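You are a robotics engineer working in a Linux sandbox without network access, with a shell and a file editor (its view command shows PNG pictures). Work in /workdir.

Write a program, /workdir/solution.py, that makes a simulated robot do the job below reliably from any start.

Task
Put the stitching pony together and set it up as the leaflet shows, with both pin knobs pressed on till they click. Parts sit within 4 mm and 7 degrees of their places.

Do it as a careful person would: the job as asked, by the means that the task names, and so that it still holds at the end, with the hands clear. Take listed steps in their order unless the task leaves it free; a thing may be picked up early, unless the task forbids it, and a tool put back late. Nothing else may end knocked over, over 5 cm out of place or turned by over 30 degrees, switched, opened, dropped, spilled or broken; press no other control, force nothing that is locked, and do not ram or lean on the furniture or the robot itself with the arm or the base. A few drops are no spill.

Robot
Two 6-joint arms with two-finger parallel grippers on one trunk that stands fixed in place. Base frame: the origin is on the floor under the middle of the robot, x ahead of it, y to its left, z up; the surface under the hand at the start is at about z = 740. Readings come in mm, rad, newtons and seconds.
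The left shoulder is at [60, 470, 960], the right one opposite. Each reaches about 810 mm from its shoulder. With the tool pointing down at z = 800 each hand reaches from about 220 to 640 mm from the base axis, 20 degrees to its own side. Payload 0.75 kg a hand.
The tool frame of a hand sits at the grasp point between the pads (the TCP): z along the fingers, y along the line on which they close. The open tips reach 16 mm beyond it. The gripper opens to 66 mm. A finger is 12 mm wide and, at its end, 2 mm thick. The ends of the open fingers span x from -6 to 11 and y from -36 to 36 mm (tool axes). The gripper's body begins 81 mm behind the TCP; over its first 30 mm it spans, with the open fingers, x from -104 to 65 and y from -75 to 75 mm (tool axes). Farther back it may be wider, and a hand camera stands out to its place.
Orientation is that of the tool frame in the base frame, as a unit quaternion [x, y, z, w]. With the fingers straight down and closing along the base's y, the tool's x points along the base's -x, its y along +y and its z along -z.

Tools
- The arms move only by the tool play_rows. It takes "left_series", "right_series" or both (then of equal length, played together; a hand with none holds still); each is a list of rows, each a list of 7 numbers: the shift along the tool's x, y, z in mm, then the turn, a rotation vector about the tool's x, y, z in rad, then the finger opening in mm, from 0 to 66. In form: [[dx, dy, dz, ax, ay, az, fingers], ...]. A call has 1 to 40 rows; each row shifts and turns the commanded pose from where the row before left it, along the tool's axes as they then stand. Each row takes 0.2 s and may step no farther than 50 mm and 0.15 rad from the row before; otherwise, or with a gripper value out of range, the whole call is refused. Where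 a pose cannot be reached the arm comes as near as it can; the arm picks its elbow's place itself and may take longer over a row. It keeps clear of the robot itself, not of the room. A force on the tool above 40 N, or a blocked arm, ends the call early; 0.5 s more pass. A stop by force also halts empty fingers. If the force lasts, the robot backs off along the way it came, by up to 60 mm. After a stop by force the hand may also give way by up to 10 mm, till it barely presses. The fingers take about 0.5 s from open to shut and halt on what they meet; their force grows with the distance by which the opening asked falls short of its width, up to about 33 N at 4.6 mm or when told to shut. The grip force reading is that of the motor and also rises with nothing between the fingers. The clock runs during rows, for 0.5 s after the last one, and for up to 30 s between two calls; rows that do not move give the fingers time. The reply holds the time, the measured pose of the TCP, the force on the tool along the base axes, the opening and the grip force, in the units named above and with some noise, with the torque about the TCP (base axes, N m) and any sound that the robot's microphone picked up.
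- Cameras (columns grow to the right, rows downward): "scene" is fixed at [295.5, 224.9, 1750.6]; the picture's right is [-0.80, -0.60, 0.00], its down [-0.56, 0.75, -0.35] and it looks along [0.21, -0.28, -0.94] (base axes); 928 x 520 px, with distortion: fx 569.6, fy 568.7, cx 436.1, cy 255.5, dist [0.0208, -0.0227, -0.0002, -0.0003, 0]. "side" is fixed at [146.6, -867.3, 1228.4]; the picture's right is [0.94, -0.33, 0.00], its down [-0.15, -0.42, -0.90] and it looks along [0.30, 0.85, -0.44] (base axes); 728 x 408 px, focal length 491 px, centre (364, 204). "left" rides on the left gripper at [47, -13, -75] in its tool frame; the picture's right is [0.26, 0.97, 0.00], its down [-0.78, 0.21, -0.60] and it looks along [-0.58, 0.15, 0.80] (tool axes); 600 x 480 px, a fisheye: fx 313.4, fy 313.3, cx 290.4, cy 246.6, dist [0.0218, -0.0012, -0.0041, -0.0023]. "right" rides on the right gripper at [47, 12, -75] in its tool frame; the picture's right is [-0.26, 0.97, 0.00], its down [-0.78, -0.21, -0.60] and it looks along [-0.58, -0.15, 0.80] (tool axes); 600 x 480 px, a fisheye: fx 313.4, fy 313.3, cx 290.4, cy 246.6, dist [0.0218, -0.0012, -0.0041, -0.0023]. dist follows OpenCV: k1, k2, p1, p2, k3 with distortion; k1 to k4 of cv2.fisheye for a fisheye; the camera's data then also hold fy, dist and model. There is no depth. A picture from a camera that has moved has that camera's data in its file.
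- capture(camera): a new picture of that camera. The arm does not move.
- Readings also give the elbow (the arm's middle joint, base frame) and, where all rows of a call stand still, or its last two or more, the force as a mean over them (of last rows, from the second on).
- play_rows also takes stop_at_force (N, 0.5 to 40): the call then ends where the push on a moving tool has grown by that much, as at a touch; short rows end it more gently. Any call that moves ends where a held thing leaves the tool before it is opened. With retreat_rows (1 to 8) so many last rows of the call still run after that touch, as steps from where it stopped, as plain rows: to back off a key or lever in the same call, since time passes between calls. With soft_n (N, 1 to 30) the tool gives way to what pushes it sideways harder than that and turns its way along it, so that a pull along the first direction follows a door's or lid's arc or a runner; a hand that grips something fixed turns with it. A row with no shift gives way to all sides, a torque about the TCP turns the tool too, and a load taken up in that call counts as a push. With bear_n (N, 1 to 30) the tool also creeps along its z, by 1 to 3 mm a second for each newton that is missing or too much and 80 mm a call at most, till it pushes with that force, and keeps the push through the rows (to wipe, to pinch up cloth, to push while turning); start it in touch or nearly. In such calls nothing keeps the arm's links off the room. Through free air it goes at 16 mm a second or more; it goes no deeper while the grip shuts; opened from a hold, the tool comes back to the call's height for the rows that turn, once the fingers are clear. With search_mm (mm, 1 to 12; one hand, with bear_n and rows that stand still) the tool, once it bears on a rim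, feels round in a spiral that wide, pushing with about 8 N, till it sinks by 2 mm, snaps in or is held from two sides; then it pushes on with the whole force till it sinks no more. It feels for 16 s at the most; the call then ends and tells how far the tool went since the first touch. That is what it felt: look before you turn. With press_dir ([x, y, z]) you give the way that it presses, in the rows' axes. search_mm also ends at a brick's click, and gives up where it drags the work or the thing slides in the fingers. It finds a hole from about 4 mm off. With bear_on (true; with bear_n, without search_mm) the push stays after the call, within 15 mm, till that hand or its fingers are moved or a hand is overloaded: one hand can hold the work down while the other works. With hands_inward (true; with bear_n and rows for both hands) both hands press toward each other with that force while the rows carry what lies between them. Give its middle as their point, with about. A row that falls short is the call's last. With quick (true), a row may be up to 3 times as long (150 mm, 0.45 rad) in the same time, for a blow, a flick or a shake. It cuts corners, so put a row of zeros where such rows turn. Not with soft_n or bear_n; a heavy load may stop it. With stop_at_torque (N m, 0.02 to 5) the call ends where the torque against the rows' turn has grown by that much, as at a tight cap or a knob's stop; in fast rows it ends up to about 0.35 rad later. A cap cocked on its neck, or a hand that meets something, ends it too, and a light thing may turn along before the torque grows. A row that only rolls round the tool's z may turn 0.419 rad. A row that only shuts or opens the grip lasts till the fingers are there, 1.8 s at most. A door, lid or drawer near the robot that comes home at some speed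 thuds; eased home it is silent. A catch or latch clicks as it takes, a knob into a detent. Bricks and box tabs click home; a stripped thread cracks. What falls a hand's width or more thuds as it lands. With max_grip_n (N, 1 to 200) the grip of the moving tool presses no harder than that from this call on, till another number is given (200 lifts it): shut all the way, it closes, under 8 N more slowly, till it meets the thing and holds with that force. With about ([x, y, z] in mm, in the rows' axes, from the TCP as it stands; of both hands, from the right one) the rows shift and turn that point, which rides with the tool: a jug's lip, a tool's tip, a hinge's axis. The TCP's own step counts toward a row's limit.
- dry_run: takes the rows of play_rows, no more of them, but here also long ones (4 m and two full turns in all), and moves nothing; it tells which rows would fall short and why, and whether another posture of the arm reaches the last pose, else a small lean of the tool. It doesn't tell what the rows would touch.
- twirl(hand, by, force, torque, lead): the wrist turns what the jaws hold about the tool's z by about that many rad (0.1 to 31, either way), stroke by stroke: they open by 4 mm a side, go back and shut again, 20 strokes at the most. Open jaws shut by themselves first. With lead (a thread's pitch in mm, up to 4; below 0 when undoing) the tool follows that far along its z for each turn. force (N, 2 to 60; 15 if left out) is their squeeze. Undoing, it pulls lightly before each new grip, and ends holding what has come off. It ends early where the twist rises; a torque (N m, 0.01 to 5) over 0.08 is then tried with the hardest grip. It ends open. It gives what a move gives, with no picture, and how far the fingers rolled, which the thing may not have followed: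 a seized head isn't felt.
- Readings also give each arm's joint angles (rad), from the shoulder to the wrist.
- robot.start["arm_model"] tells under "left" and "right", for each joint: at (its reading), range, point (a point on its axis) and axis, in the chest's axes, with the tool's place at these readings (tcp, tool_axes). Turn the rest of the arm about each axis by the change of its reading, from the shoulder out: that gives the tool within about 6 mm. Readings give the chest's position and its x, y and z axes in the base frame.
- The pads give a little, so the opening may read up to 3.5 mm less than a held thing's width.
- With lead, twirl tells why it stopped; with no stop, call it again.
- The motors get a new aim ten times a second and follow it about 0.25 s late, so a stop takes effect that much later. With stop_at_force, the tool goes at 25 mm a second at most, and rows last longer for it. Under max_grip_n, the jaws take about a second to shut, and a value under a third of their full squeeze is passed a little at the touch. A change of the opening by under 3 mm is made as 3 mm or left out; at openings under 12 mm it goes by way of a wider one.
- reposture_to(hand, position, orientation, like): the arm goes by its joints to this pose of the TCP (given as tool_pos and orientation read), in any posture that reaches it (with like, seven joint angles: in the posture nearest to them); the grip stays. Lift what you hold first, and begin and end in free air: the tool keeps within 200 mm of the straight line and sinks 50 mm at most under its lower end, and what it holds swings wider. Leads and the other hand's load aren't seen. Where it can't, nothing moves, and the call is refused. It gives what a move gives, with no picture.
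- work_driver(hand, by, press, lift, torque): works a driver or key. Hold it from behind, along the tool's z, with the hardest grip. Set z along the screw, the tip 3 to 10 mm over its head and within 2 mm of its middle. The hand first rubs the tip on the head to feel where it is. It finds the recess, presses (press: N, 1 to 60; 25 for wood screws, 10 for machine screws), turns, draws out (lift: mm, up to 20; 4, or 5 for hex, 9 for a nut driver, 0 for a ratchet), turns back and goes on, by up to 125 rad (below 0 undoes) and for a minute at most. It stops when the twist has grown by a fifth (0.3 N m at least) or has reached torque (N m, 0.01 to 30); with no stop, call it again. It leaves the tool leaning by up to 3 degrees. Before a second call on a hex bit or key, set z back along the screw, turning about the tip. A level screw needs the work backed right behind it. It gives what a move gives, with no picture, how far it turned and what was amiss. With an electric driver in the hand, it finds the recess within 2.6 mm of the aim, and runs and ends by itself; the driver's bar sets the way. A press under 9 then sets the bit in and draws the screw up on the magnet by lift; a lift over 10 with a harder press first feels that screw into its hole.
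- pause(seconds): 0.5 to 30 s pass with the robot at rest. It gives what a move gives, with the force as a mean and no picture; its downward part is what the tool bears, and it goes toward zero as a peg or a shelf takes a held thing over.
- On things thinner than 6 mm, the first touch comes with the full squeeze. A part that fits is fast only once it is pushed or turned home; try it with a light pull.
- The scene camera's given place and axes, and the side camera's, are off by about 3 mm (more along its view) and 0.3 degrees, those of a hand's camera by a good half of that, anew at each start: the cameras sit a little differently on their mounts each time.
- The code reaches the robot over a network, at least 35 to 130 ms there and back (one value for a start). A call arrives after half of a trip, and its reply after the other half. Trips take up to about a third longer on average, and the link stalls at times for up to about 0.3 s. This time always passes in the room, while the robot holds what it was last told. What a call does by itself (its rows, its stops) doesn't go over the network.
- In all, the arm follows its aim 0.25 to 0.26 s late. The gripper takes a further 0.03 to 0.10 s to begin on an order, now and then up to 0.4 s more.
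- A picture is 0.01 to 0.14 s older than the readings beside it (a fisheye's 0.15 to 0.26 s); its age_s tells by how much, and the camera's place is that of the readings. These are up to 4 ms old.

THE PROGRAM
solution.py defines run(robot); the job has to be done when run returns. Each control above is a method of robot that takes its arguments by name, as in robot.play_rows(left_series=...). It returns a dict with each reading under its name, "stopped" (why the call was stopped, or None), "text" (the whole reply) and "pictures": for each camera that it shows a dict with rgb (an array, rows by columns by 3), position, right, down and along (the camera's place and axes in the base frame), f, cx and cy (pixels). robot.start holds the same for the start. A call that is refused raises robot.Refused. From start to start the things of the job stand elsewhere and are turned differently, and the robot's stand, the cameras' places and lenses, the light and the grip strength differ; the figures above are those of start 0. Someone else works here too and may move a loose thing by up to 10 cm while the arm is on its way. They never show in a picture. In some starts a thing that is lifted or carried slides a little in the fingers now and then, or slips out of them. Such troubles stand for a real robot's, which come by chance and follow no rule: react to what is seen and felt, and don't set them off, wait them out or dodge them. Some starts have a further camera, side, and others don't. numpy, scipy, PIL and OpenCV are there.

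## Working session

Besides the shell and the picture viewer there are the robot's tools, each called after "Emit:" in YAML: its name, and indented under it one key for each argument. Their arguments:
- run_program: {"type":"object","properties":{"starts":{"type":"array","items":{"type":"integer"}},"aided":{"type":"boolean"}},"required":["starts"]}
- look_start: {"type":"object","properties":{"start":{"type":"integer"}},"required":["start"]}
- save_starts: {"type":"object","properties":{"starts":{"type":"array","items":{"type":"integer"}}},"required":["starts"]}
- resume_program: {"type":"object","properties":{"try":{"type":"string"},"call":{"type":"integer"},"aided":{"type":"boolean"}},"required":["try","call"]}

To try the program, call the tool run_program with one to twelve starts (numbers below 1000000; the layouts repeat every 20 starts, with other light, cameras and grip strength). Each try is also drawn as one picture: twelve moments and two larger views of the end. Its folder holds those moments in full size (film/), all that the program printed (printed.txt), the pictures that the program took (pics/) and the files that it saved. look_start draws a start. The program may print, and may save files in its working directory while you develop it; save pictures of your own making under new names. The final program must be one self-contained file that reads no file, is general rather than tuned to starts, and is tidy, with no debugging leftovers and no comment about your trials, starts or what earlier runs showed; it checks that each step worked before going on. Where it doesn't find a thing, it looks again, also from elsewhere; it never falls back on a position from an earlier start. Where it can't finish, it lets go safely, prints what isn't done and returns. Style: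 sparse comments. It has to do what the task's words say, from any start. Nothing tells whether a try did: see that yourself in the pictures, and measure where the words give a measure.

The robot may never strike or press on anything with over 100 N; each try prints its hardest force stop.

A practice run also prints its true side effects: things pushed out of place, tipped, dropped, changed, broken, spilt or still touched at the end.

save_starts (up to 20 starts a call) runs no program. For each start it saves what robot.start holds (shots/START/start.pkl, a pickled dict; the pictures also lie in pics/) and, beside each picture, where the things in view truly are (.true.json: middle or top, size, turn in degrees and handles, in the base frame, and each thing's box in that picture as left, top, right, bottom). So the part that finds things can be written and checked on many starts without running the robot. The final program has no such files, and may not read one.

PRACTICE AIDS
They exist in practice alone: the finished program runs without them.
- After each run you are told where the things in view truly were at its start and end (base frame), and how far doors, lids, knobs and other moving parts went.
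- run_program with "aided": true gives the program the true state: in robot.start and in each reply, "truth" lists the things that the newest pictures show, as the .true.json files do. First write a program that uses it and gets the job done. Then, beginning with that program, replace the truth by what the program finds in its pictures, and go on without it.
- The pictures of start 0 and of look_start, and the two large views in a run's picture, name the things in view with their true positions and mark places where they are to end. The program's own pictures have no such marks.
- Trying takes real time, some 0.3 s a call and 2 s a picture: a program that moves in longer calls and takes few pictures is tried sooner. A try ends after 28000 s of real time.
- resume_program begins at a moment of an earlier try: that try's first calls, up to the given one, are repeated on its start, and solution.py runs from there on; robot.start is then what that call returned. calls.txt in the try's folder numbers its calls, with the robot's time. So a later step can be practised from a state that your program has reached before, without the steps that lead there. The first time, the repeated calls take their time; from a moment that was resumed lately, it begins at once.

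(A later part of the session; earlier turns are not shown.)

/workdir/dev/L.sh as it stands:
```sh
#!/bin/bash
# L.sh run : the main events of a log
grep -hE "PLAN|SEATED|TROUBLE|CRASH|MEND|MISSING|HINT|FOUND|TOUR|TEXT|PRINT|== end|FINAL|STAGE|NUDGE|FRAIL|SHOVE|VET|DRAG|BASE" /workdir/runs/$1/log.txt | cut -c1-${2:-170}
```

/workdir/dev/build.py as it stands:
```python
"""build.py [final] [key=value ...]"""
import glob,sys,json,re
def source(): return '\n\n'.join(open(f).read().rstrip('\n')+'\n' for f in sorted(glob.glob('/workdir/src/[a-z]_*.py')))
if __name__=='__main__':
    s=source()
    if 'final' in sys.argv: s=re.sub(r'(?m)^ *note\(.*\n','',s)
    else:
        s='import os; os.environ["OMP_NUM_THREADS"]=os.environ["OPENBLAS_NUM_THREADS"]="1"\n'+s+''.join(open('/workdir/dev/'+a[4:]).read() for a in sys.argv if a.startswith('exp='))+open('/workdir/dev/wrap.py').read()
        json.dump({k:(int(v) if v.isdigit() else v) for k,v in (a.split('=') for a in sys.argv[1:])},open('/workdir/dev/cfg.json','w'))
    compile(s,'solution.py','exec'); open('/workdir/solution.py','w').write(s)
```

```bash
cd /workdir; cat src/g_find.py; cat dev/t13.py dev/t24.py dev/sv.py dev/P.py dev/show.py
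```

```text
# ---------------------------------------------------------------- finding things

FIELD_LO, FIELD_HI = np.array([215., -640.]), np.array([900., 680.])
CUBE_TURNS = Rotation.create_group('O').as_matrix()


def distinct(kind, Ts, count, gap, turn=np.inf):
    """The numbers of the first poses that differ from all before them."""
    middles, keep = Ts[:, :3, :3] @ kind.shape.middle + Ts[:, :3, 3], []
    for k in range(len(Ts)):
        near = [j for j in keep if norm(middles[j] - middles[k]) < gap]
        if all(turn < 4 and kind.apart(Ts[j], Ts[k])[1] > turn for j in near):
            keep.append(k)
            if len(keep) == count:
                break
    return keep


class Search:
    """Looks for one more thing of a kind in some shots."""

    def __init__(self, kind, shots, others, upright=1.):
        self.kind, self.shape, self.shots, self.others, self.upright = kind, kind.shape, shots, others, upright
        self.evidence = [Evidence(shot, kind, others) for shot in shots]
        self.corners = self.shape.hull[::1 + len(self.shape.hull) // 40]
        self.count = int(np.clip(self.shape.area / 90, 130, 700))

    def score(self, Ts, count, evidence=None):
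        evidence = evidence or self.evidence
        sunk = TABLE - (Ts[:, 2, :3] @ self.corners.T).min(1) - Ts[:, 2, 3]
        return sum(e.score(Ts, count) for e in evidence) - np.maximum(sunk - 1, 0) * self.shape.area * len(evidence) / 100

    def showing(self, T, count):
        """The evidence of those shots that show most of a thing at T."""
        marks = np.array([e.worth(T) for e in self.evidence])
        return [self.evidence[k] for k in np.argsort(-marks)[:count] if marks[k] > 0]

    def guesses(self, flat, near=None, reach=np.inf, count=10):
        shape, size = self.shape, self.shape.radius
        step = np.clip(size / 8, 4, 14)
        rests = self.kind.rests[:1] if self.kind.fixture else self.kind.rests
        levels = np.unique([np.round(apply(T, shape.centre)[2] / 8) * 8 for T in rests]) if flat else [15, 35, 60, 90]
        lo, hi = (FIELD_LO, FIELD_HI) if near is None else (near[:2] - reach, near[:2] + reach)
        spots = grid(np.arange(lo[0], hi[0], step), np.arange(lo[1], hi[1], step), TABLE + np.array(levels))
        votes = sum(e.votes(spots) for e in self.evidence)
        cell = np.unique((spots[:, :2] // max(size, 25)), axis=0, return_inverse=True)[1].ravel()
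        weight = np.maximum(votes - .2, 0) ** 3
        weight /= np.bincount(cell, weight)[cell] ** .6 + 1e-9
        if not weight.any():
            return np.zeros((0, 4, 4))
        n = 1500 if flat else 2500
        spots = spots[RNG.choice(len(spots), n, p=weight / weight.sum())]
        if flat:
            Ts = poses(0, spin(2, RNG.uniform(0, 2 * np.pi, n))) @ np.array(rests)[RNG.integers(len(rests), size=n)]
        else:
            Ts = poses(0, Rotation.from_quat(RNG.normal(size=(n, 4))).as_matrix())
        anchor = (shape.face[RNG.integers(len(shape.face), size=n)] + shape.centre) / 2
        shift = spots - (Ts[:, :3, :3] @ anchor[:, :, None])[..., 0] - Ts[:, :3, 3]
        Ts[:, :3, 3] += np.c_[shift[:, :2], np.full(n, TABLE)] if flat else shift
        Ts = Ts[np.argsort(-self.score(Ts, self.count // 3))[:500]]
        return Ts[distinct(self.kind, Ts, count, max(size * .7, 20), np.inf if flat else 1.)]

    def improve(self, Ts, flat, scale=1., evidence=None):
        shift, turn = np.array([1, 1, not flat]) * self.shape.radius / 5, np.array([not flat, not flat, 1.5]) * .25
        return climb(lambda Us: self.score(Us, self.count, evidence), Ts,
                     lambda Us, s: shake(Us, self.shape.middle, shift, turn, s * scale), 8, 12)

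    def lookalikes(self, T):
        """T, and T turned in the ways that leave its outline much the same."""
        size = self.shape.hi - self.shape.lo
        Ts = np.array([T] + [T @ self.kind.about_middle(R) for R in CUBE_TURNS
                             if (np.abs(R) @ size)[size.argmax()] > .55 * size.max()])
        Ts = Ts[distinct(self.kind, Ts, 24, 1e3, .5)]
        return Ts[Ts[:, 2, 2] > .9] if self.kind.fixture else Ts

    def settle(self, T, views=4):
        """The best fit among the poses that look like T, flat on the table or not."""
        evidence = self.showing(T, views)
        if not evidence:
            return None
        shots, middle = [e.shot for e in evidence], self.shape.middle
        Ts = self.lookalikes(T)
        flat = np.array([U for U in (resting(self.kind, U, 25, 25) for U in Ts) if U is not None])
        options = list(zip(*self.improve(flat, True, .4, evidence))) if len(flat) else []
        if self.kind.leans or not len(flat):
            options += [(U, mark * .97) for U, mark in zip(*self.improve(Ts, False, .4, evidence))]
        options.sort(key=lambda option: -option[1])
        best = None
        for U, mark in options[:8]:
            if mark < options[0][1] - .3 * abs(options[0][1]):
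                break
            for _ in range(2):
                rest = resting(self.kind, U)
                U = U if rest is None else rest
                shift, turn = 2 + self.shape.radius / 30, 1 + 150 / self.shape.radius
                cov = spread_of(U, shift, turn, middle) if rest is None else spread_of(
                    U, (shift, shift, .4), (.3, .3, turn), middle)
                fit = Fit(self.shape, U, cov, shots, self.others)
                U = fit.T
                if rest is not None or resting(self.kind, U) is None:
                    break
            fit.mark = (fit.hits + .5 * fit.inner_hits - .4 * fit.points) * (.93 if rest is None else 1)
            fit.mark *= self.upright if U[2, 2] > .99 else 1
            if best is None or fit.mark > best.mark:
                best = fit
        inner, inner_area, outer, outer_area = sum(e.fill(best.T) for e in evidence)
        best.contrast = inner / (inner_area + 1e-6) - outer / (outer_area + 1e-6)
        best.merit = best.share * min(best.contrast, 1) * min(best.points / 40, 1)
        return best

    def find(self, near=None, reach=np.inf, anyhow=False):
        """The best fit among the likeliest places, or None."""
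        options, best = [], None
        for flat in (True, False) if self.kind.leans or anyhow else (True,):
            Ts = self.guesses(flat, near, reach)
            if len(Ts):
                options += zip(*self.improve(Ts, flat))
        Ts = np.array([T for T, mark in sorted(options, key=lambda option: -option[1]) if mark > 0]).reshape(-1, 4, 4)
        for T in Ts[distinct(self.kind, Ts, 6, self.shape.radius * .5)]:
            fit = self.settle(T)
            if fit and .25 < fit.merit < .7:
                fit = max(fit, self.settle(fit.T) or fit, key=lambda f: f.merit)
            if fit and (best is None or fit.merit > best.merit):
                best = fit
            if best and best.merit > .7:
                break
        return best


def find_leaflets(shots, others):
    """Poses of the leaflets that stand behind the work, from the pale border of their paper."""
    t = np.linspace(.04, .96, 14)[:, None]
    low, high, half = np.array([0, 0, 3.]), np.array([147, 0, 263.]), EY * 210
    slope = unit(high - low)
    border = np.vstack([low + half * (2 * t - 1), high + half * (2 * t - 1), low + (high - low) * t + half,
                        low + (high - low) * t - half])
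    inward = np.repeat([slope, -slope, -EY, EY], len(t), 0)
    spots = np.float32([border + 4 * inward, border - 5 * inward])
    weight = np.repeat([2, .5, 1, 1], len(t))

    def score(Ts, evidence):
        marks = 0
        for e in evidence:
            X = np.float32(inv(e.shot.pose) @ Ts)
            inside, outside = e.at(spots[:, None] @ X[:, :3, :3].transpose(0, 2, 1) + X[:, None, :3, 3])
            marks = marks + (np.minimum(inside, .6) - outside) * (inside * outside != 0) @ weight
        return marks

    coarse, fine = ([Evidence(shot, LEAFLET, others, blur) for shot in shots] for blur in (2., .8))
    places = grid(np.arange(600, 940, 9), np.arange(-1000, 1000, 30), np.arange(-24, 25, 4) * DEG)
    Ts = poses(places * [1, 1, 0] + EZ * TABLE, spin(2, places[:, 2]))
    Ts = Ts[np.argsort(-score(Ts, coarse[:3]))[:800]]
    Ts, marks = climb(lambda Us: score(Us, fine), Ts[distinct(LEAFLET, Ts, 40, 40)],
                      lambda Us, s: shake(Us, low, np.array([8, 30, 0]), EZ * .05, s))
    found = []
    for k in distinct(LEAFLET, Ts, 3, 400):
        fit = Fit(LEAFLET.shape, Ts[k], spread_of(Ts[k], (3, 3, 1), (.2, .5, 1)), shots, others)
        fit.mark = marks[k]
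        found.append(fit)
    return found


def find_table_edge(shots):
    """The table's front edge, as x at y = 0 and its slope."""
    lines, y = grid(np.arange(150, 420, 2), np.arange(-6, 7) * .01, 0), np.arange(-450, 450, 15.)
    spots = np.stack(np.broadcast_arrays(lines[:, :1] + lines[:, 1:2] * y, y, TABLE), -1)
    marks = sum(np.nan_to_num(shot.bare(spots + a * EX) - shot.bare(spots - a * EX)) for shot in shots for a in (4, 12, 30))
    return lines[marks.sum(1).argmax(), :2]


class Scene(World):
    """The world with the things of the job in it, and the means to find them."""

    def __init__(self, shoulders):
        super().__init__(shoulders)
        self.base, self.rack, self.tray = (self.add(kind) for kind in (BASE, RACK, TRAY))
        self.parts = [self.add(kind) for kind in (BAR, JAW, JAW, SPACER, COVER, COVER, BLUE_REEL, GOLD_REEL, NEEDLE_CASE,
                                                  WAX, WEDGE, WASHER, KNOB, KNOB, PIN, PIN)]
        self.clutter, self.unsafe = np.zeros((0, 3)), np.zeros((0, 3))

    def revisit(self, shots):
        """Goes through earlier shots, each with the arms as they then stood."""
        now = {hand: (limb.joints.q, limb.width) for hand, limb in self.limbs.items()}
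        for shot in shots:
            self.recall(shot.readings)
            shot.refresh()
            yield shot
        self.recall(now)

    def seek(self, thing, shots, near=None, reach=np.inf, anyhow=False, enough=.42):
        """Searches for a thing, and keeps the better of what it finds and what it had."""
        search = Search(thing.kind, shots, self.bodies([thing]), 1. if thing.upset else 1.25)
        fits = [search.settle(thing.pose, 6)] if thing.found else []
        if not fits or not fits[0] or fits[0].merit < .78:
            fits.append(search.find(near, reach, anyhow))
        best = max((fit for fit in fits if fit), key=lambda fit: fit.merit, default=None)
        thing.merit, thing.found = best.merit if best else 0., False
        if thing.merit > enough:
            thing.put(best.T, None, 2., 60 / thing.shape.radius + 1)
        return thing.found

    def calibrate(self, shots):
        """Finds the base and the holders, and from them how the arms and cameras truly stand."""
        fixed, fixtures = [shot for shot in shots if shot.name not in HANDS], (self.base, self.rack, self.tray)
        self.edge = find_table_edge(fixed)
        if not any(self.seek(self.base, some, enough=.3) for some in [fixed, fixed] + [[shot] for shot in shots]):
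            return False
        for shot in self.revisit(shots):
            if shot.name in HANDS:
                self.fit_fingers(shot)
        for turn in range(5):
            self.base.put(self.base.T, None, 8, 2.5)
            for limb in self.limbs.values():
                limb.forget()
            fits = [self.measure(shot, self.base) for shot in self.revisit(shots)]
            order = [shots[k] for k in np.argsort([-fit.hits * fit.share ** 6 if fit else 0 for fit in fits])]
            shares = {hand: [] for hand in self.cameras}
            for shot in self.revisit(order):
                fits = [self.track(shot, thing, enough=.68 if turn == 1 else .6) for thing in fixtures if thing.found]
                shares[shot.name] += [fits[0].share] if fits[0] else []
            if turn and all(np.median(shares[hand] or 0) > .78 - .03 * turn for hand in HANDS):
                self.correct(self.base, None, self.base.pose, np.diag([1e2, 1e2, 0, 0, 0, 1e6]))
                return True
            self.edge = find_table_edge(list(self.revisit(shots)))
            for thing in fixtures:
                self.seek(thing, shots, enough=.3 if thing is self.base else .42)
        return False

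    def chart(self, shots):
        shots = list(self.revisit(shots))
        fixed = [shot for shot in shots if shot.name not in HANDS]
        if not any(thing.kind is LEAFLET for thing in self.things):
            for fit in find_leaflets(fixed + shots[len(fixed) + 2::3], self.bodies()):
                if fit.share > .35 and fit.mark > 35:
                    self.add(LEAFLET).put(fit.T)
        coloured = [thing for thing in self.parts if thing.kind is not PIN and not thing.seat]
        for turn in range(3):
            for thing in coloured + [self.rack, self.tray] * (turn == 1):
                if not thing.found or turn == 1 and (thing.kind.leans or thing.merit < .7):
                    self.seek(thing, shots, anyhow=turn == 2, enough=.42 if turn else .55)
        for pin, hole in zip(self.parts[-2:], TRAY_PINS):
            if self.tray.found and not pin.found:
                pin.put(hole, self.tray, .7, 1.5)
        self.map_clutter(shots)

    def map_clutter(self, shots):
        """Marks the spots of the table on which some other thing lies, and those not known to be bare."""
        spots = grid(np.arange(FIELD_LO[0], FIELD_HI[0], 6), np.arange(FIELD_LO[1], FIELD_HI[1], 6), TABLE + 4)
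        views, bare, flat = np.zeros((3, len(spots)))
        for shot in shots:
            hidden = np.zeros(shot.bins.shape, np.uint8)
            for shape, T in self.bodies() + shot.blockers:
                silhouette(shot, shot.pose, shape, T, hidden, 1)
            P = apply(inv(shot.pose), spots)
            uv, chance = shot.lens.project(P), shot.bare(spots)
            seen = np.isfinite(chance)
            seen[seen] = cv2.dilate(hidden, np.ones((5, 5), np.uint8))[tuple(uv[seen, ::-1].astype(int).T)] == 0
            weight = seen * (300 / np.maximum(norm(P), 250))
            views, bare, flat = views + weight, bare + weight * np.nan_to_num(chance), flat + weight * shot.chance(GREEN, uv)
        self.unsafe = spots[bare < .3 * views]
        self.clutter = spots[(bare + flat < .25 * views) & (views > .2) & (self.inset(spots) > 8)]
"""offline dry executive: t13.py S..."""
from sv import *
import sys
class Dry(Job):
    def __init__(self,s):
        self.scene=W=world(s); W.things=W.things[:21]; self.steps=leaflet_steps(W.base); self.seats=[x for st in self.steps for x in st]
        self.vetted={}; self.base_stood,self.base_suits=W.base.middle,False; self.out=[]; self.surveyed=self.inspected=True; self.arms={h:Arm(self,h) for h in HANDS}
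        for h,l in W.limbs.items(): l.read(PARK[h],OPEN)
    def glance(self): pass
    def inspect(self): pass
    def confirm(self,thing,*a,**k): return True
    def fetch(self,th,hop):
        if th is self.scene.base: th.put(shifted(th.T,hop.start.way)); self.out.append(f'DRAG({hop.hand} {hop.start.way.round()})'); return
        if not hop.end:
            a=self.arms[hop.hand]; a.held,a.hold=th,hop.width; T0=th.T; th.T,th.parent=inv(hop.grasp),a.limb.tool; a.limb.read(a.limb.posture(T0@hop.grasp),OPEN)
            st=self.refuge(a); a.held=None; a.limb.read(PARK[a.hand],OPEN); th.put(st.T); self.out.append(f'FRAIL({th.kind.name} {hop.start.price():.1f} {th.middle.round()})'); return
        st=hop.end; th.put(st.T); th.T=st.T; final=st.seat and st.seat.holder is self.scene.base
        if final: th.seat,st.seat.thing,st.seat.clicked=st.seat,th,True
        if final and th.kind is WASHER: st.seat.host.snug=False
        self.out.append(th.kind.name[:3]+hop.hand[0].upper()+(f'{hop.cost-HOP:.0f}' if final else 'k' if st.seat else '~')+(f's{st.short}' if st.short else ''))
    def shove(self,seat):
        th,out=seat.thing,seat.outward; left=seat.gauge(th.pose)[0]; room=Room(self.scene,[th])
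        c=min(touches(th,room,a.limb,foremost(th,out),-out,seat.straddle,left)[1] for a in self.arms.values())
        self.out.append(f'shove{c:.0f}'); th.T=seat.place(); seat.snug=True
    def nudge(self,arm,th,T,shift,end):
        self.out.append(f'NUDGE({th.kind.name} {shift.round()} {th.kind.apart(end,th.pose)[1]/DEG:.0f})'); th.put(end); th.nudged+=1
    def dry(self):
        for _ in range(70):
            try:
                if not self.advance(): break
            except Trouble as e:
                self.out.append(f'FAIL({e})'); seat=self.current; th=[p for p in self.scene.parts if not p.seat and p.kind is seat.kind][0]
                th.put(seat.place()); th.seat,seat.thing,seat.clicked=seat,th,True
if __name__=='__main__':
  for s in map(int,sys.argv[1:]):
    job=Dry(s); t=time.time(); job.dry(); print(s,round(time.time()-t),' '.join(job.out),flush=True)
from sv import *
import sys
for s,name,xy in ((17,'cover',(762,-290)),(9,'jaw',(632,118)),(9,'jaw',(716,348)),(1,'jaw',(661,227)),(10,'jaw',(765,346))):
    W=world(s)
    for h,l in W.limbs.items(): l.read(PARK[h],OPEN)
    th=min((t for t in W.parts if t.kind.name==name),key=lambda t:norm(t.middle[:2]-(xy or (0,0))))
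    room=Room(W,[th]); G=all_grasps(th.kind,True); st=Station(W,th.kind,th.pose,room,grasps=G)
    tools=((th.pose@th.kind.alike)[:,None]@G.T).reshape(-1,4,4)
    l=min(W.limbs.values(),key=lambda l:norm(l.origin-th.middle))
    print(s,name,th.middle,th.pose[:3,2],'frail n',np.isfinite(st.cost).sum(),st.price(),'slack',slack(l.posture(tools)).max(), overreach(l.origin,tools).min())
    t=time.time(); Ts,sh,c,ends=nudges(th,room,l); print('  n',len(c),time.time()-t)
    grasps=(th.kind.alike[:,None]@all_grasps(th.kind).T).reshape(-1,4,4); grasps=grasps[(th.pose@grasps)[:,2,2]<-.6]
    rem=np.array([overreach(l.origin,e@grasps).min() for e in ends]); print('  now',overreach(l.origin,th.pose@grasps).min())
    for k in np.argsort(rem)[:4]: print('  ',rem[k].round(),c[k].round(1),Ts[k][:3,3].round(),sh[k].round(),Ts[k][:3,2])
from P import *
import pickle, glob, json, time
SH={'left':np.array([60.,470,960]),'right':np.array([60.,-470,960])}
def load(s): return pickle.load(open(glob.glob(f'/workdir/runs/01[01]_start{s}/log.pkl')[0],'rb'))
def truth(s): return json.load(open(f'/workdir/shots/{s % 20}/pics/000_scene.true.json'))['things']
def shots(s, W=None):
    W = W or Scene(SH); out=[]
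    for name,pic,rd in load(s):
        for h,(q,w) in rd.items(): W.limbs[h].read(q,w)
        out.append(Shot(W,name,pic))
    return W,out
def draw(shot, bodies, scale=1., blockers=False, label=None, colours=None):
    im=cv2.resize(shot.rgb[:,:,::-1],None,fx=scale,fy=scale,interpolation=cv2.INTER_CUBIC)
    for k in range(len(bodies)):
        o=Outline(shot,shot.pose,bodies,k,3/scale,shot.blockers)
        if len(o.index):
            for u,v in (shot.lens.project(apply(inv(shot.pose)@bodies[k][1],o.points))+.5)*scale-.5: cv2.circle(im,(int(u*16),int(v*16)),11,colours[k] if colours else (255,255,0),-1,cv2.LINE_AA,4)
    if blockers:
        m=np.zeros(shot.rgb.shape[:2],np.uint8)
        for sh,T in shot.blockers: silhouette(shot,shot.pose,sh,T,m,1)
        m=cv2.resize(m,im.shape[1::-1],interpolation=cv2.INTER_NEAREST); im[cv2.morphologyEx(m,cv2.MORPH_GRADIENT,np.ones((2,2),np.uint8))>0]=(0,255,255)
    if label is not None: cv2.putText(im,str(label),(5,20),0,.7,(0,255,255),2)
    return im
def sheet(ims,cols,fn,size=None):
    h=max(i.shape[0] for i in ims); w=max(i.shape[1] for i in ims)
    if size: w,h=size; ims=[cv2.resize(i,None,fx=min(w/i.shape[1],h/i.shape[0]),fy=min(w/i.shape[1],h/i.shape[0]),interpolation=cv2.INTER_AREA)[:h,:w] for i in ims]
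    ims=[np.pad(i,((0,h-i.shape[0]),(0,w-i.shape[1]),(0,0))) for i in ims]
    while len(ims)%cols: ims.append(ims[0]*0)
    cv2.imwrite(fn,np.vstack([np.hstack(ims[i:i+cols]) for i in range(0,len(ims),cols)]))
KINDS={k.name:k for k in (BASE,RACK,TRAY,BAR,JAW,SPACER,COVER,BLUE_REEL,GOLD_REEL,NEEDLE_CASE,WAX,WEDGE,WASHER,KNOB,PIN,LEAFLET)}
def world(s):
    d=pickle.load(open(f'/workdir/dev/w{s}.pkl','rb')); W=Scene(SH); W.edge,W.clutter,W.unsafe=d['edge'],d['clutter'],d['unsafe']
    for k,(n,T) in enumerate(d['things']): (W.things[k] if k<19 else W.add(KINDS[n])).put(T)
    for h,(a,z,c) in d['limbs'].items(): l=W.limbs[h]; l.shoulder.T,l.joints.zeros,l.camera.T=a,z,c
    return W
def plan_view(W,extra=(),k=.36,label=''):
    im=np.full((int(760*k),int(1400*k),3),200,np.uint8); px=lambda P: np.int32(np.c_[(720-P[:,1])*k,(960-P[:,0])*k])
    for P,c in ((W.unsafe,(170,170,170)),(W.clutter,(255,0,255))):
        for u,v in px(P): cv2.circle(im,(int(u),int(v)),1,c,-1)
    cols=[(20,50,110),(60,160,230),(0,0,230),(0,0,0),(120,120,120),(255,255,255),(230,0,0),(0,130,130),(0,90,255),(0,230,230),(0,160,0)]
    for sh,T in sorted(W.bodies()+list(extra),key=lambda b:apply(b[1],b[0].middle)[2]-1000*(b[0] is LEAFLET.shape)):
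        for p in sh.pieces:
            if p.mat is not None: cv2.fillConvexPoly(im,cv2.convexHull(px(apply(T,p.verts))),cols[sh.mats[1] if len(sh.mats)==4 and sh.mats[0]==CREAM else p.mat])
    cv2.line(im,(0,int((960-W.edge[0])*k)),(2000,int((960-W.edge[0])*k)),(0,0,0)); cv2.putText(im,str(label),(5,20),0,.7,(0,0,200),2); return im
import os; os.environ["OMP_NUM_THREADS"]=os.environ["OPENBLAS_NUM_THREADS"]="1"
import glob as _g
for _f in sorted(_g.glob('/workdir/src/[a-z]_*.py')): exec(compile(open(_f).read(), _f, 'exec'))
np.set_printoptions(suppress=True, precision=2, linewidth=200)
exec(compile(open('/workdir/dev/wrap.py').read(),'/workdir/dev/wrap.py','exec'))
import __main__ as _m
for _k,_v in list(globals().items()):
    if isinstance(_v,type): setattr(_m,_k,_v)
def snap(path): return _U(open(path,'rb')).load()[0]
def records(run):
    f=open(run+'/shots.pkl','rb'); out={}
    while True:
        try: d=_U(f).load(); out[d['n']]=d
        except EOFError: return out
def picture(run,n):
    p,buf=_pk.load(open(f'{run}/my/{n}.pkl','rb')); p['rgb']=cv2.imdecode(buf,1); return p
def note(*a):
    if not isinstance(a[0],Shot) and os.environ.get('V'): print(*map(_f,a))
Job.advance = _advance
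"""show.py run n[:cx,cy,half] ... -> v/a.png"""
from sv import *
import sys
run=glob.glob('/workdir/runs/'+sys.argv[1]+'*')[0]; R=records(run); ims=[]
for a in sys.argv[2:]:
    raw=a.endswith('r'); a=a.rstrip('r'); n,_,box=a.partition(':'); n=int(n); d=R.get(n); v=View('x',picture(run,n))
    k=1. if not box else 300/int(box.split(',')[2])
    if d: v.pose,v.blockers=d['pose'],d['blockers']
    im=draw(v,d['bodies'] if d and not raw else [],k)
    if box:
        cx,cy,h=map(int,box.split(',')); x0,y0=max(int((cx-h)*k),0),max(int((cy-.8*h)*k),0); im=im[y0:y0+480,x0:x0+600].copy()
    cv2.putText(im,str(n),(5,20),0,.7,(0,255,255),2); ims.append(im)
sheet(ims,min(len(ims),3),'/workdir/v/a.png',(600,480) if len(ims)>1 else None)
```

```bash
cd /workdir/dev; python3 build.py calls=1800; (nohup python3 t13.py 9 10 17 > /tmp/t13.out 2>&1 &)
```

```text
(no output)
```

Emit:
run_program:
  starts: [0,2,4,7]

```text
start 0: the program ran to its end; ended at 1794 s after 1368 calls; force stops 0; side effects: none; picture: runs/023_start0/film.png
truly, at the start (base frame, mm): stitching pony base middle [535.0, -45.0, 761.0], turned -90.0 degrees; spacer block middle [531.0, 134.0, 777.0], turned -90.0 degrees; pony jaw middle [659.0, 63.0, 754.0], turned 113.0 degrees; leather jaw cover middle [645.0, -184.0, 751.0], turned -26.0 degrees; pony jaw middle [428.0, 203.0, 768.0], turned 91.0 degrees; leather jaw cover middle [663.0, -300.0, 751.0], turned -126.0 degrees; draw bar middle [362.0, -249.0, 747.0], turned -92.0 degrees; leather washer middle [600.0, -257.0, 757.0], turned -99.0 degrees; wedge middle [435.0, 63.0, 750.0], turned 66.0 degrees; reel pin middle [358.0, 89.0, 785.0], turned -97.0 degrees; thread reel middle [345.0, -428.0, 764.0], turned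 180.0 degrees; reel pin middle [353.0, 44.0, 785.0], turned -97.0 degrees; thread reel middle [553.0, -346.0, 764.0], turned 63.0 degrees; needle case middle [411.0, -133.0, 771.0], turned 128.0 degrees; beeswax block middle [437.0, -196.0, 752.0], turned 84.0 degrees; pin knob middle [300.0, -152.0, 749.0], turned -7.0 degrees
truly, at the end (base frame, mm): stitching pony base middle [542.0, -50.0, 761.0], turned -91.0 degrees; spacer block middle [542.0, -50.0, 811.0], turned -91.0 degrees; pony jaw middle [542.0, -68.0, 838.0], turned -92.0 degrees; leather jaw cover middle [541.0, -60.0, 913.0], turned 88.0 degrees; pony jaw middle [543.0, -32.0, 838.0], turned 89.0 degrees; leather jaw cover middle [542.0, -39.0, 913.0], turned -91.0 degrees; draw bar middle [542.0, -50.0, 817.0], turned -92.0 degrees; leather washer middle [543.0, -10.0, 817.0], turned 89.0 degrees; wedge middle [544.0, 5.0, 825.0], turned 90.0 degrees; thread reel middle [517.0, 79.0, 788.0], turned 65.0 degrees; thread reel middle [573.0, 77.0, 788.0], turned 67.0 degrees; needle case middle [566.0, -176.0, 780.0], turned -88.0 degrees; beeswax block middle [513.0, -175.0, 769.0], turned -91.0 degrees; pin knob middle [573.0, 77.0, 825.0], turned 57.0 degrees; pin knob middle [517.0, 79.0, 825.0], turned -165.0 degrees; green mailer left front ear middle [351.0, -589.0, 741.0], turned to -0.0 degrees (shut 90.0, open 0.0)
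truly, parts that move: green mailer left front ear turns from 90 (shut) to 0 (open) degrees: -0 at the start, -0 to -0 on the way, -0 at the end

start 2: the program ran to its end; ended at 1632 s after 1231 calls; force stops 0; side effects: none; picture: runs/023_start2/film.png
truly, at the start (base frame, mm): stitching pony base middle [542.0, 8.0, 761.0], turned -89.0 degrees; spacer block middle [549.0, 401.0, 755.0], turned -166.0 degrees; pony jaw middle [361.0, 327.0, 754.0], turned 113.0 degrees; leather jaw cover middle [582.0, -357.0, 751.0], turned -42.0 degrees; pony jaw middle [690.0, 343.0, 754.0], turned -1.0 degrees; leather jaw cover middle [662.0, -198.0, 751.0], turned 93.0 degrees; draw bar middle [362.0, -133.0, 747.0], turned -94.0 degrees; leather washer middle [312.0, 55.0, 757.0], turned 134.0 degrees; wedge middle [350.0, -10.0, 768.0], turned -4.0 degrees; reel pin middle [380.0, 212.0, 785.0], turned -90.0 degrees; thread reel middle [442.0, -204.0, 764.0], turned 96.0 degrees; reel pin middle [380.0, 166.0, 785.0], turned -90.0 degrees; thread reel middle [568.0, -231.0, 764.0], turned -111.0 degrees; needle case middle [292.0, -132.0, 771.0], turned -150.0 degrees; beeswax block middle [311.0, -55.0, 752.0], turned -86.0 degrees; pin knob middle [443.0, 53.0, 749.0], turned 149.0 degrees
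truly, at the end (base frame, mm): stitching pony base middle [543.0, 8.0, 761.0], turned -89.0 degrees; spacer block middle [543.0, 7.0, 811.0], turned -89.0 degrees; pony jaw middle [544.0, -10.0, 838.0], turned -89.0 degrees; leather jaw cover middle [544.0, -2.0, 913.0], turned 91.0 degrees; pony jaw middle [543.0, 26.0, 838.0], turned 92.0 degrees; leather jaw cover middle [543.0, 18.0, 913.0], turned 92.0 degrees; draw bar middle [543.0, 7.0, 817.0], turned -87.0 degrees; leather washer middle [542.0, 46.0, 817.0], turned 92.0 degrees; wedge middle [541.0, 61.0, 822.0], turned -86.0 degrees; thread reel middle [512.0, 135.0, 788.0], turned 107.0 degrees; thread reel middle [568.0, 136.0, 788.0], turned 90.0 degrees; needle case middle [573.0, -118.0, 780.0], turned 86.0 degrees; beeswax block middle [519.0, -119.0, 769.0], turned 91.0 degrees; pin knob middle [513.0, 135.0, 825.0], turned 62.0 degrees; pin knob middle [568.0, 136.0, 825.0], turned -113.0 degrees; green mailer front wall middle [350.0, -600.0, 741.0], turned to 0.0 degrees (shut 90.0, open 0.0)
truly, parts that move: green mailer front wall turns from 90 (shut) to 0 (open) degrees: 0 at the start, 0 to 0 on the way, 0 at the end; green mailer left front ear turns from 90 (shut) to 0 (open) degrees: -0 at the start, -0 to -0 on the way, -0 at the end

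start 4: the program ran to its end; ended at 1698 s after 1240 calls; force stops 0; side effects: none; picture: runs/023_start4/film.png
truly, at the start (base frame, mm): stitching pony base middle [514.0, 79.0, 761.0], turned -90.0 degrees; spacer block middle [555.0, 367.0, 781.0], turned -112.0 degrees; pony jaw middle [364.0, 334.0, 754.0], turned 58.0 degrees; leather jaw cover middle [520.0, -235.0, 751.0], turned 39.0 degrees; pony jaw middle [608.0, 311.0, 831.0], turned -90.0 degrees; leather jaw cover middle [604.0, -114.0, 751.0], turned -84.0 degrees; draw bar middle [370.0, -80.0, 747.0], turned -79.0 degrees; leather washer middle [505.0, -138.0, 757.0], turned -150.0 degrees; wedge middle [302.0, 132.0, 768.0], turned 146.0 degrees; reel pin middle [362.0, 206.0, 785.0], turned -88.0 degrees; thread reel middle [667.0, -188.0, 764.0], turned -91.0 degrees; reel pin middle [364.0, 160.0, 785.0], turned -88.0 degrees; thread reel middle [597.0, -214.0, 764.0], turned 128.0 degrees; needle case middle [426.0, 185.0, 771.0], turned -162.0 degrees; beeswax block middle [724.0, -178.0, 752.0], turned 130.0 degrees; pin knob middle [300.0, -31.0, 749.0], turned -28.0 degrees
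truly, at the end (base frame, mm): stitching pony base middle [522.0, 72.0, 761.0], turned -91.0 degrees; spacer block middle [523.0, 72.0, 811.0], turned -91.0 degrees; pony jaw middle [523.0, 90.0, 838.0], turned 89.0 degrees; leather jaw cover middle [522.0, 63.0, 913.0], turned -90.0 degrees; pony jaw middle [522.0, 54.0, 838.0], turned -91.0 degrees; leather jaw cover middle [523.0, 82.0, 913.0], turned -91.0 degrees; draw bar middle [523.0, 70.0, 817.0], turned -91.0 degrees; leather washer middle [523.0, 110.0, 817.0], turned 90.0 degrees; wedge middle [524.0, 125.0, 830.0], turned -90.0 degrees; reel pin middle [362.0, 206.0, 785.0], turned -88.0 degrees; thread reel middle [667.0, -188.0, 764.0], turned -91.0 degrees; reel pin middle [364.0, 160.0, 785.0], turned -88.0 degrees; thread reel middle [597.0, -214.0, 764.0], turned 128.0 degrees; needle case middle [426.0, 185.0, 771.0], turned -162.0 degrees; beeswax block middle [724.0, -178.0, 752.0], turned 130.0 degrees; pin knob middle [300.0, -31.0, 749.0], turned -28.0 degrees

start 7: the program ran to its end; ended at 1724 s after 1297 calls; force stops 0; side effects: none; picture: runs/023_start7/film.png
truly, at the start (base frame, mm): stitching pony base middle [485.0, -95.0, 761.0], turned -90.0 degrees; spacer block middle [631.0, 185.0, 781.0], turned -38.0 degrees; pony jaw middle [624.0, -44.0, 771.0], turned 176.0 degrees; leather jaw cover middle [347.0, -297.0, 751.0], turned 48.0 degrees; pony jaw middle [517.0, 223.0, 754.0], turned 124.0 degrees; leather jaw cover middle [317.0, -419.0, 751.0], turned -40.0 degrees; draw bar middle [267.0, -258.0, 747.0], turned 99.0 degrees; leather washer middle [365.0, 54.0, 757.0], turned 117.0 degrees; wedge middle [357.0, -97.0, 768.0], turned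 -85.0 degrees; reel pin middle [294.0, 66.0, 785.0], turned -92.0 degrees; thread reel middle [612.0, -443.0, 764.0], turned -175.0 degrees; reel pin middle [292.0, 20.0, 785.0], turned -92.0 degrees; thread reel middle [477.0, -385.0, 764.0], turned 174.0 degrees; needle case middle [294.0, 164.0, 771.0], turned -128.0 degrees; beeswax block middle [354.0, -167.0, 752.0], turned 102.0 degrees; pin knob middle [608.0, -88.0, 749.0], turned -133.0 degrees
truly, at the end (base frame, mm): stitching pony base middle [496.0, -115.0, 761.0], turned -90.0 degrees; spacer block middle [497.0, -116.0, 811.0], turned -90.0 degrees; pony jaw middle [496.0, -134.0, 838.0], turned -90.0 degrees; leather jaw cover middle [496.0, -126.0, 913.0], turned -90.0 degrees; pony jaw middle [497.0, -97.0, 838.0], turned 90.0 degrees; leather jaw cover middle [497.0, -105.0, 913.0], turned -90.0 degrees; draw bar middle [497.0, -116.0, 817.0], turned -91.0 degrees; leather washer middle [498.0, -77.0, 817.0], turned -90.0 degrees; wedge middle [497.0, -62.0, 822.0], turned -90.0 degrees; reel pin middle [469.0, 13.0, 787.0], turned -48.0 degrees; thread reel middle [469.0, 13.0, 788.0], turned -75.0 degrees; reel pin middle [525.0, 13.0, 787.0], turned -3.0 degrees; thread reel middle [525.0, 14.0, 788.0], turned -135.0 degrees; needle case middle [294.0, 164.0, 771.0], turned -128.0 degrees; beeswax block middle [354.0, -167.0, 752.0], turned 102.0 degrees; pin knob middle [608.0, -88.0, 749.0], turned -133.0 degrees
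```

```bash
cd /workdir; cat /tmp/t13.out; for s in 0 2; do echo "== $s"; dev/L.sh 023_start$s 150 | grep -v "PLAN\|VET" ; done
```

```text
9 53 NUDGE(jaw [27.00 -1.00  0.00] 15) NUDGE(jaw [ 51.00 -19.00  -0.00] 29) NUDGE(jaw [ 29.00 -21.00  -0.00] 16) spaL0 jawL~ jawL1 FAIL(no way to place the jaw) covR2 covR~ covL1 draR5 wasR~ wasL4 shove0 wedR~ wedL3 reeL0 reeL0 bluR~ bluL0 golR~ golL0 knoL2 knoR~ knoL1 neeR1 beeR2
10 66 DRAG(left [-42.00   0.00   0.00]) NUDGE(jaw [12.00 70.00 -0.00] 25) FRAIL(jaw 5.3 [482.00 505.00 754.00]) spaL0 jawL1 jawL1 covR4 covR~ covL1 draR~ draL5 wasL~ wasR4 shove0 wedR1 reeL1 reeR2 bluR0 golR0 knoR1 knoR1 neeL0 beeL2
17 96 DRAG(left [ -0.00 -42.00   0.00]) jawL~ bluR~ FRAIL(cover 6.5 [ 533.00 -229.00  749.00]) FRAIL(knob 6.1 [ 471.00 -207.00  749.00]) spaL0 jawL1 jawL4 covR~ covL~ covL2 FAIL(no way to place the cover) draR~ draR10s70 shove1 wasL4 shove0 wedR~ wedL1 reeL0 reeL0 bluL0 golL1 knoR~ knoL1 knoR~ knoL1 neeR0 beeR2
== 0
34/16   BASE (0.04 0.97 0.66 1.08 1.08 0.61 0.86 0.49 0.31 0.19 0.12 0.00 0.82 0.78 0.03 0.80)
80/30   TEXT None (left hand out of reach, approached as far as the arm can: row 2 (row 2: joint 2 at its end (1 is at the shoulder); short by 4.0 mm 
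83/30 TROUBLE the left arm was held back
166/55   SEATED spacer True [0.1 0.3 0.9] [-0.9 0.3 0.1 0.4 0.8 0.1]
233/77   SEATED jaw True [0.4 0.2 0.5] [0.3 -0.1 0.4 0.0 -0.3 -0.4]
334/111   SEATED jaw True [0.9 0.4 1.4] [2.1 -0.8 0.8 -0.7 -1.2 -0.3]
385/129   SEATED cover True [-0.7 0.0 0.3] [-0.6 -0.5 -0.0 -0.0 -0.1 -0.3]
435/147   SEATED cover True [-0.7 0.2 0.8] [-0.2 -0.0 0.1 -0.5 0.3 -0.1]
509/167   SEATED draw bar True [-0.5 0.9 0.5] [-0.5 0.8 0.5 0.5 -0.0 0.0]
612/200   SEATED washer True [2.2 1.2 0.6] [-0.9 -0.8 -0.5 0.3 -0.1 0.1]
614/202   SHOVE right 1.27 0.11 [-0.1 1.0 -0.2]
629/204   SHOVED [1.2 0.1 0.5]
637/209 MEND washer 3.72 0.40 0.15
637/209   SHOVE left 3.72 1.22 [0.0 -0.8 -0.6]
650/211   SHOVED [1.2 0.7 0.6]
788/255   SEATED wedge True [2.5 1.1 2.2] [1.8 2.9 3.0 1.9 -1.8 0.0]
795/259 MEND wedge 2.58 0.88 2.21
797/261   SHOVE right 1.22 0.11 [-0.0 1.0 -0.2]
808/263   SHOVED [5.7 0.8 0.7]
876/291   SEATED reel pin True [0.2 0.4 0.2] [0.2 0.4 0.2 0.2 0.1 0.0]
927/309   SEATED reel pin True [1.0 0.3 0.1] [-0.1 0.3 1.0 0.0 0.1 0.1]
987/327   SEATED gold reel True [-0.8 0.2 0.2] [-0.2 0.6 -0.1 -0.0 -0.0 0.2]
1032/346 HINT blue reel True 0.70 [426.8 12.2 764.5]
1039/349 FOUND blue reel True 0.79 [427.0 11.5 764.5] [-0.0 0.0 -1.0]
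1106/369   SEATED blue reel True [-0.2 0.2 1.0] [0.2 0.4 -0.2 -0.1 0.1 -0.5]
1156/385   TEXT None (heard: snap)
1166/389   SEATED knob True [-0.2 0.6 0.7] [0.0 -0.0 0.6 0.5 -0.0 0.2]
1229/409   TEXT None (heard: snap)
1239/413   SEATED knob True [0.5 1.5 2.2] [-0.1 -0.1 0.7 1.0 -0.3 -0.1]
1298/433   SEATED needle case True [1.1 0.1 0.3] [-0.1 0.1 1.1 0.0 0.3 -0.3]
1343/451   SEATED beeswax True [-0.3 0.7 1.8] [-0.1 1.0 -0.3 1.6 0.1 0.8]
1355/457 FINAL draw bar True [-0.2 0.5 0.5]
1355/457 FINAL jaw True [1.0 0.1 0.1]
1355/457 FINAL jaw True [1.0 0.1 0.3]
1355/457 FINAL spacer True [-0.1 0.6 2.1]
1355/457 FINAL cover True [-0.3 0.6 0.5]
1355/457 FINAL cover True [-1.3 1.5 3.3]
1355/457 FINAL blue reel True [-0.4 0.5 1.7]
1355/457 FINAL gold reel True [-0.9 0.4 0.3]
1355/457 FINAL needle case True [1.1 0.1 0.1]
1355/457 FINAL beeswax True [-0.1 0.8 1.8]
1355/457 FINAL wedge True [3.0 1.0 2.7]
1355/457 FINAL washer True [1.5 0.7 0.5]
1355/457 FINAL knob True [0.0 0.5 1.0]
1355/457 FINAL knob True [0.5 1.4 2.5]
1355/457 FINAL reel pin False [0.7 0.3 0.2]
1360/459 FINAL reel pin False [0.2 0.4 1.1]
1368/463 PRINT The stitching pony is set up.
1368/463 == end cpu 167.06 t 1794.40
== 2
34/16   BASE (0.18 0.71 0.81 1.08 1.08 0.64 0.64 0.49 0.31 0.01 0.06 0.00 0.82 0.77 0.07 0.80)
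81/32   SEATED spacer True [0.2 0.5 1.1] [-1.2 0.5 0.2 0.3 1.0 -0.5]
131/50   SEATED jaw True [0.8 0.6 0.3] [0.2 0.1 0.8 0.2 0.2 -0.1]
181/68   SEATED jaw True [0.1 1.7 0.6] [268.9 -559.6 740.0 -0.3 -0.6 -13.0]
236/86   SEATED jaw True [0.4 0.4 0.3] [0.2 0.3 0.4 -0.0 -0.3 0.0]
287/103   SEATED cover True [-0.1 0.4 0.7] [0.1 -0.1 0.3 -0.3 -0.5 -0.1]
367/131   SEATED cover True [0.0 0.7 0.6] [-1.3 0.2 0.4 -0.1 0.3 0.1]
441/153   SEATED draw bar True [1.1 0.3 1.2] [1.1 0.1 0.3 0.6 -0.0 -1.0]
496/171   SEATED washer True [0.9 1.1 1.4] [0.3 1.3 -0.6 0.2 -0.6 0.4]
498/173   SHOVE right 1.08 0.12 [0.2 0.9 -0.3]
512/175   SHOVED [0.8 0.9 0.5]
521/180 MEND washer 2.58 0.64 1.19
521/180   SHOVE left 2.58 0.75 [0.0 -0.9 -0.4]
531/182   SHOVED [-0.5 1.0 0.7]
593/202   SEATED wedge True [0.1 1.3 1.8] [0.4 -0.5 0.7 0.9 0.1 2.7]
651/222   SEATED reel pin True [1.1 0.6 0.3] [-0.4 0.6 1.1 0.1 0.3 0.1]
725/247   SEATED reel pin True [0.8 0.8 0.5] [-1.0 -0.3 0.8 -0.3 0.4 -0.5]
766/264 MISSING beeswax (nan 0.28)
772/267 HINT gold reel True 0.83 [323.4 -5.6 764.5]
779/270 FOUND gold reel True 0.70 [322.7 -5.7 764.5] [0.0 -0.0 1.0]
835/286   SEATED gold reel True [-0.8 0.5 0.3] [0.4 0.8 -0.0 0.1 -0.1 0.4]
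923/315   SEATED blue reel True [-0.6 0.4 0.2] [0.0 -0.2 0.1 -0.1 0.1 -1.8]
969/331   TEXT None (heard: snap)
979/335   SEATED knob True [-0.1 0.4 1.2] [-0.4 0.2 0.4 0.1 1.3 0.4]
1023/351   TEXT None (heard: snap)
1033/355   SEATED knob True [0.1 0.1 1.4] [0.1 -0.3 0.8 -0.3 -1.1 0.1]
1113/383   SEATED needle case True [1.1 0.4 0.5] [0.3 0.1 1.1 -0.4 -0.2 -0.7]
1206/413   SEATED beeswax True [-0.1 0.4 1.9] [0.2 0.7 -0.1 1.8 0.6 -0.0]
1218/419 FINAL draw bar True [-0.1 0.4 1.7]
1218/419 FINAL jaw True [0.8 0.2 0.9]
1218/419 FINAL jaw True [1.0 0.3 0.4]
1218/419 FINAL spacer True [0.1 0.3 1.0]
1218/419 FINAL cover True [-0.5 0.8 0.6]
1218/419 FINAL cover True [-0.6 0.7 0.8]
1218/419 FINAL blue reel True [-0.8 0.1 1.5]
1218/419 FINAL gold reel True [-0.7 1.1 0.3]
1218/419 FINAL needle case True [1.0 0.4 0.2]
1218/419 FINAL beeswax True [-0.0 0.5 1.7]
1218/419 FINAL wedge True [0.2 0.8 1.3]
1218/419 FINAL washer True [-0.2 1.3 1.4]
1218/419 FINAL knob True [-0.1 0.1 1.1]
1218/419 FINAL knob True [0.0 0.4 1.3]
1218/419 FINAL reel pin False [0.4 0.4 0.1]
1223/421 FINAL reel pin False [0.7 0.4 0.3]
1231/425 PRINT The stitching pony is set up.
1231/425 == end cpu 149.09 t 1631.90
```

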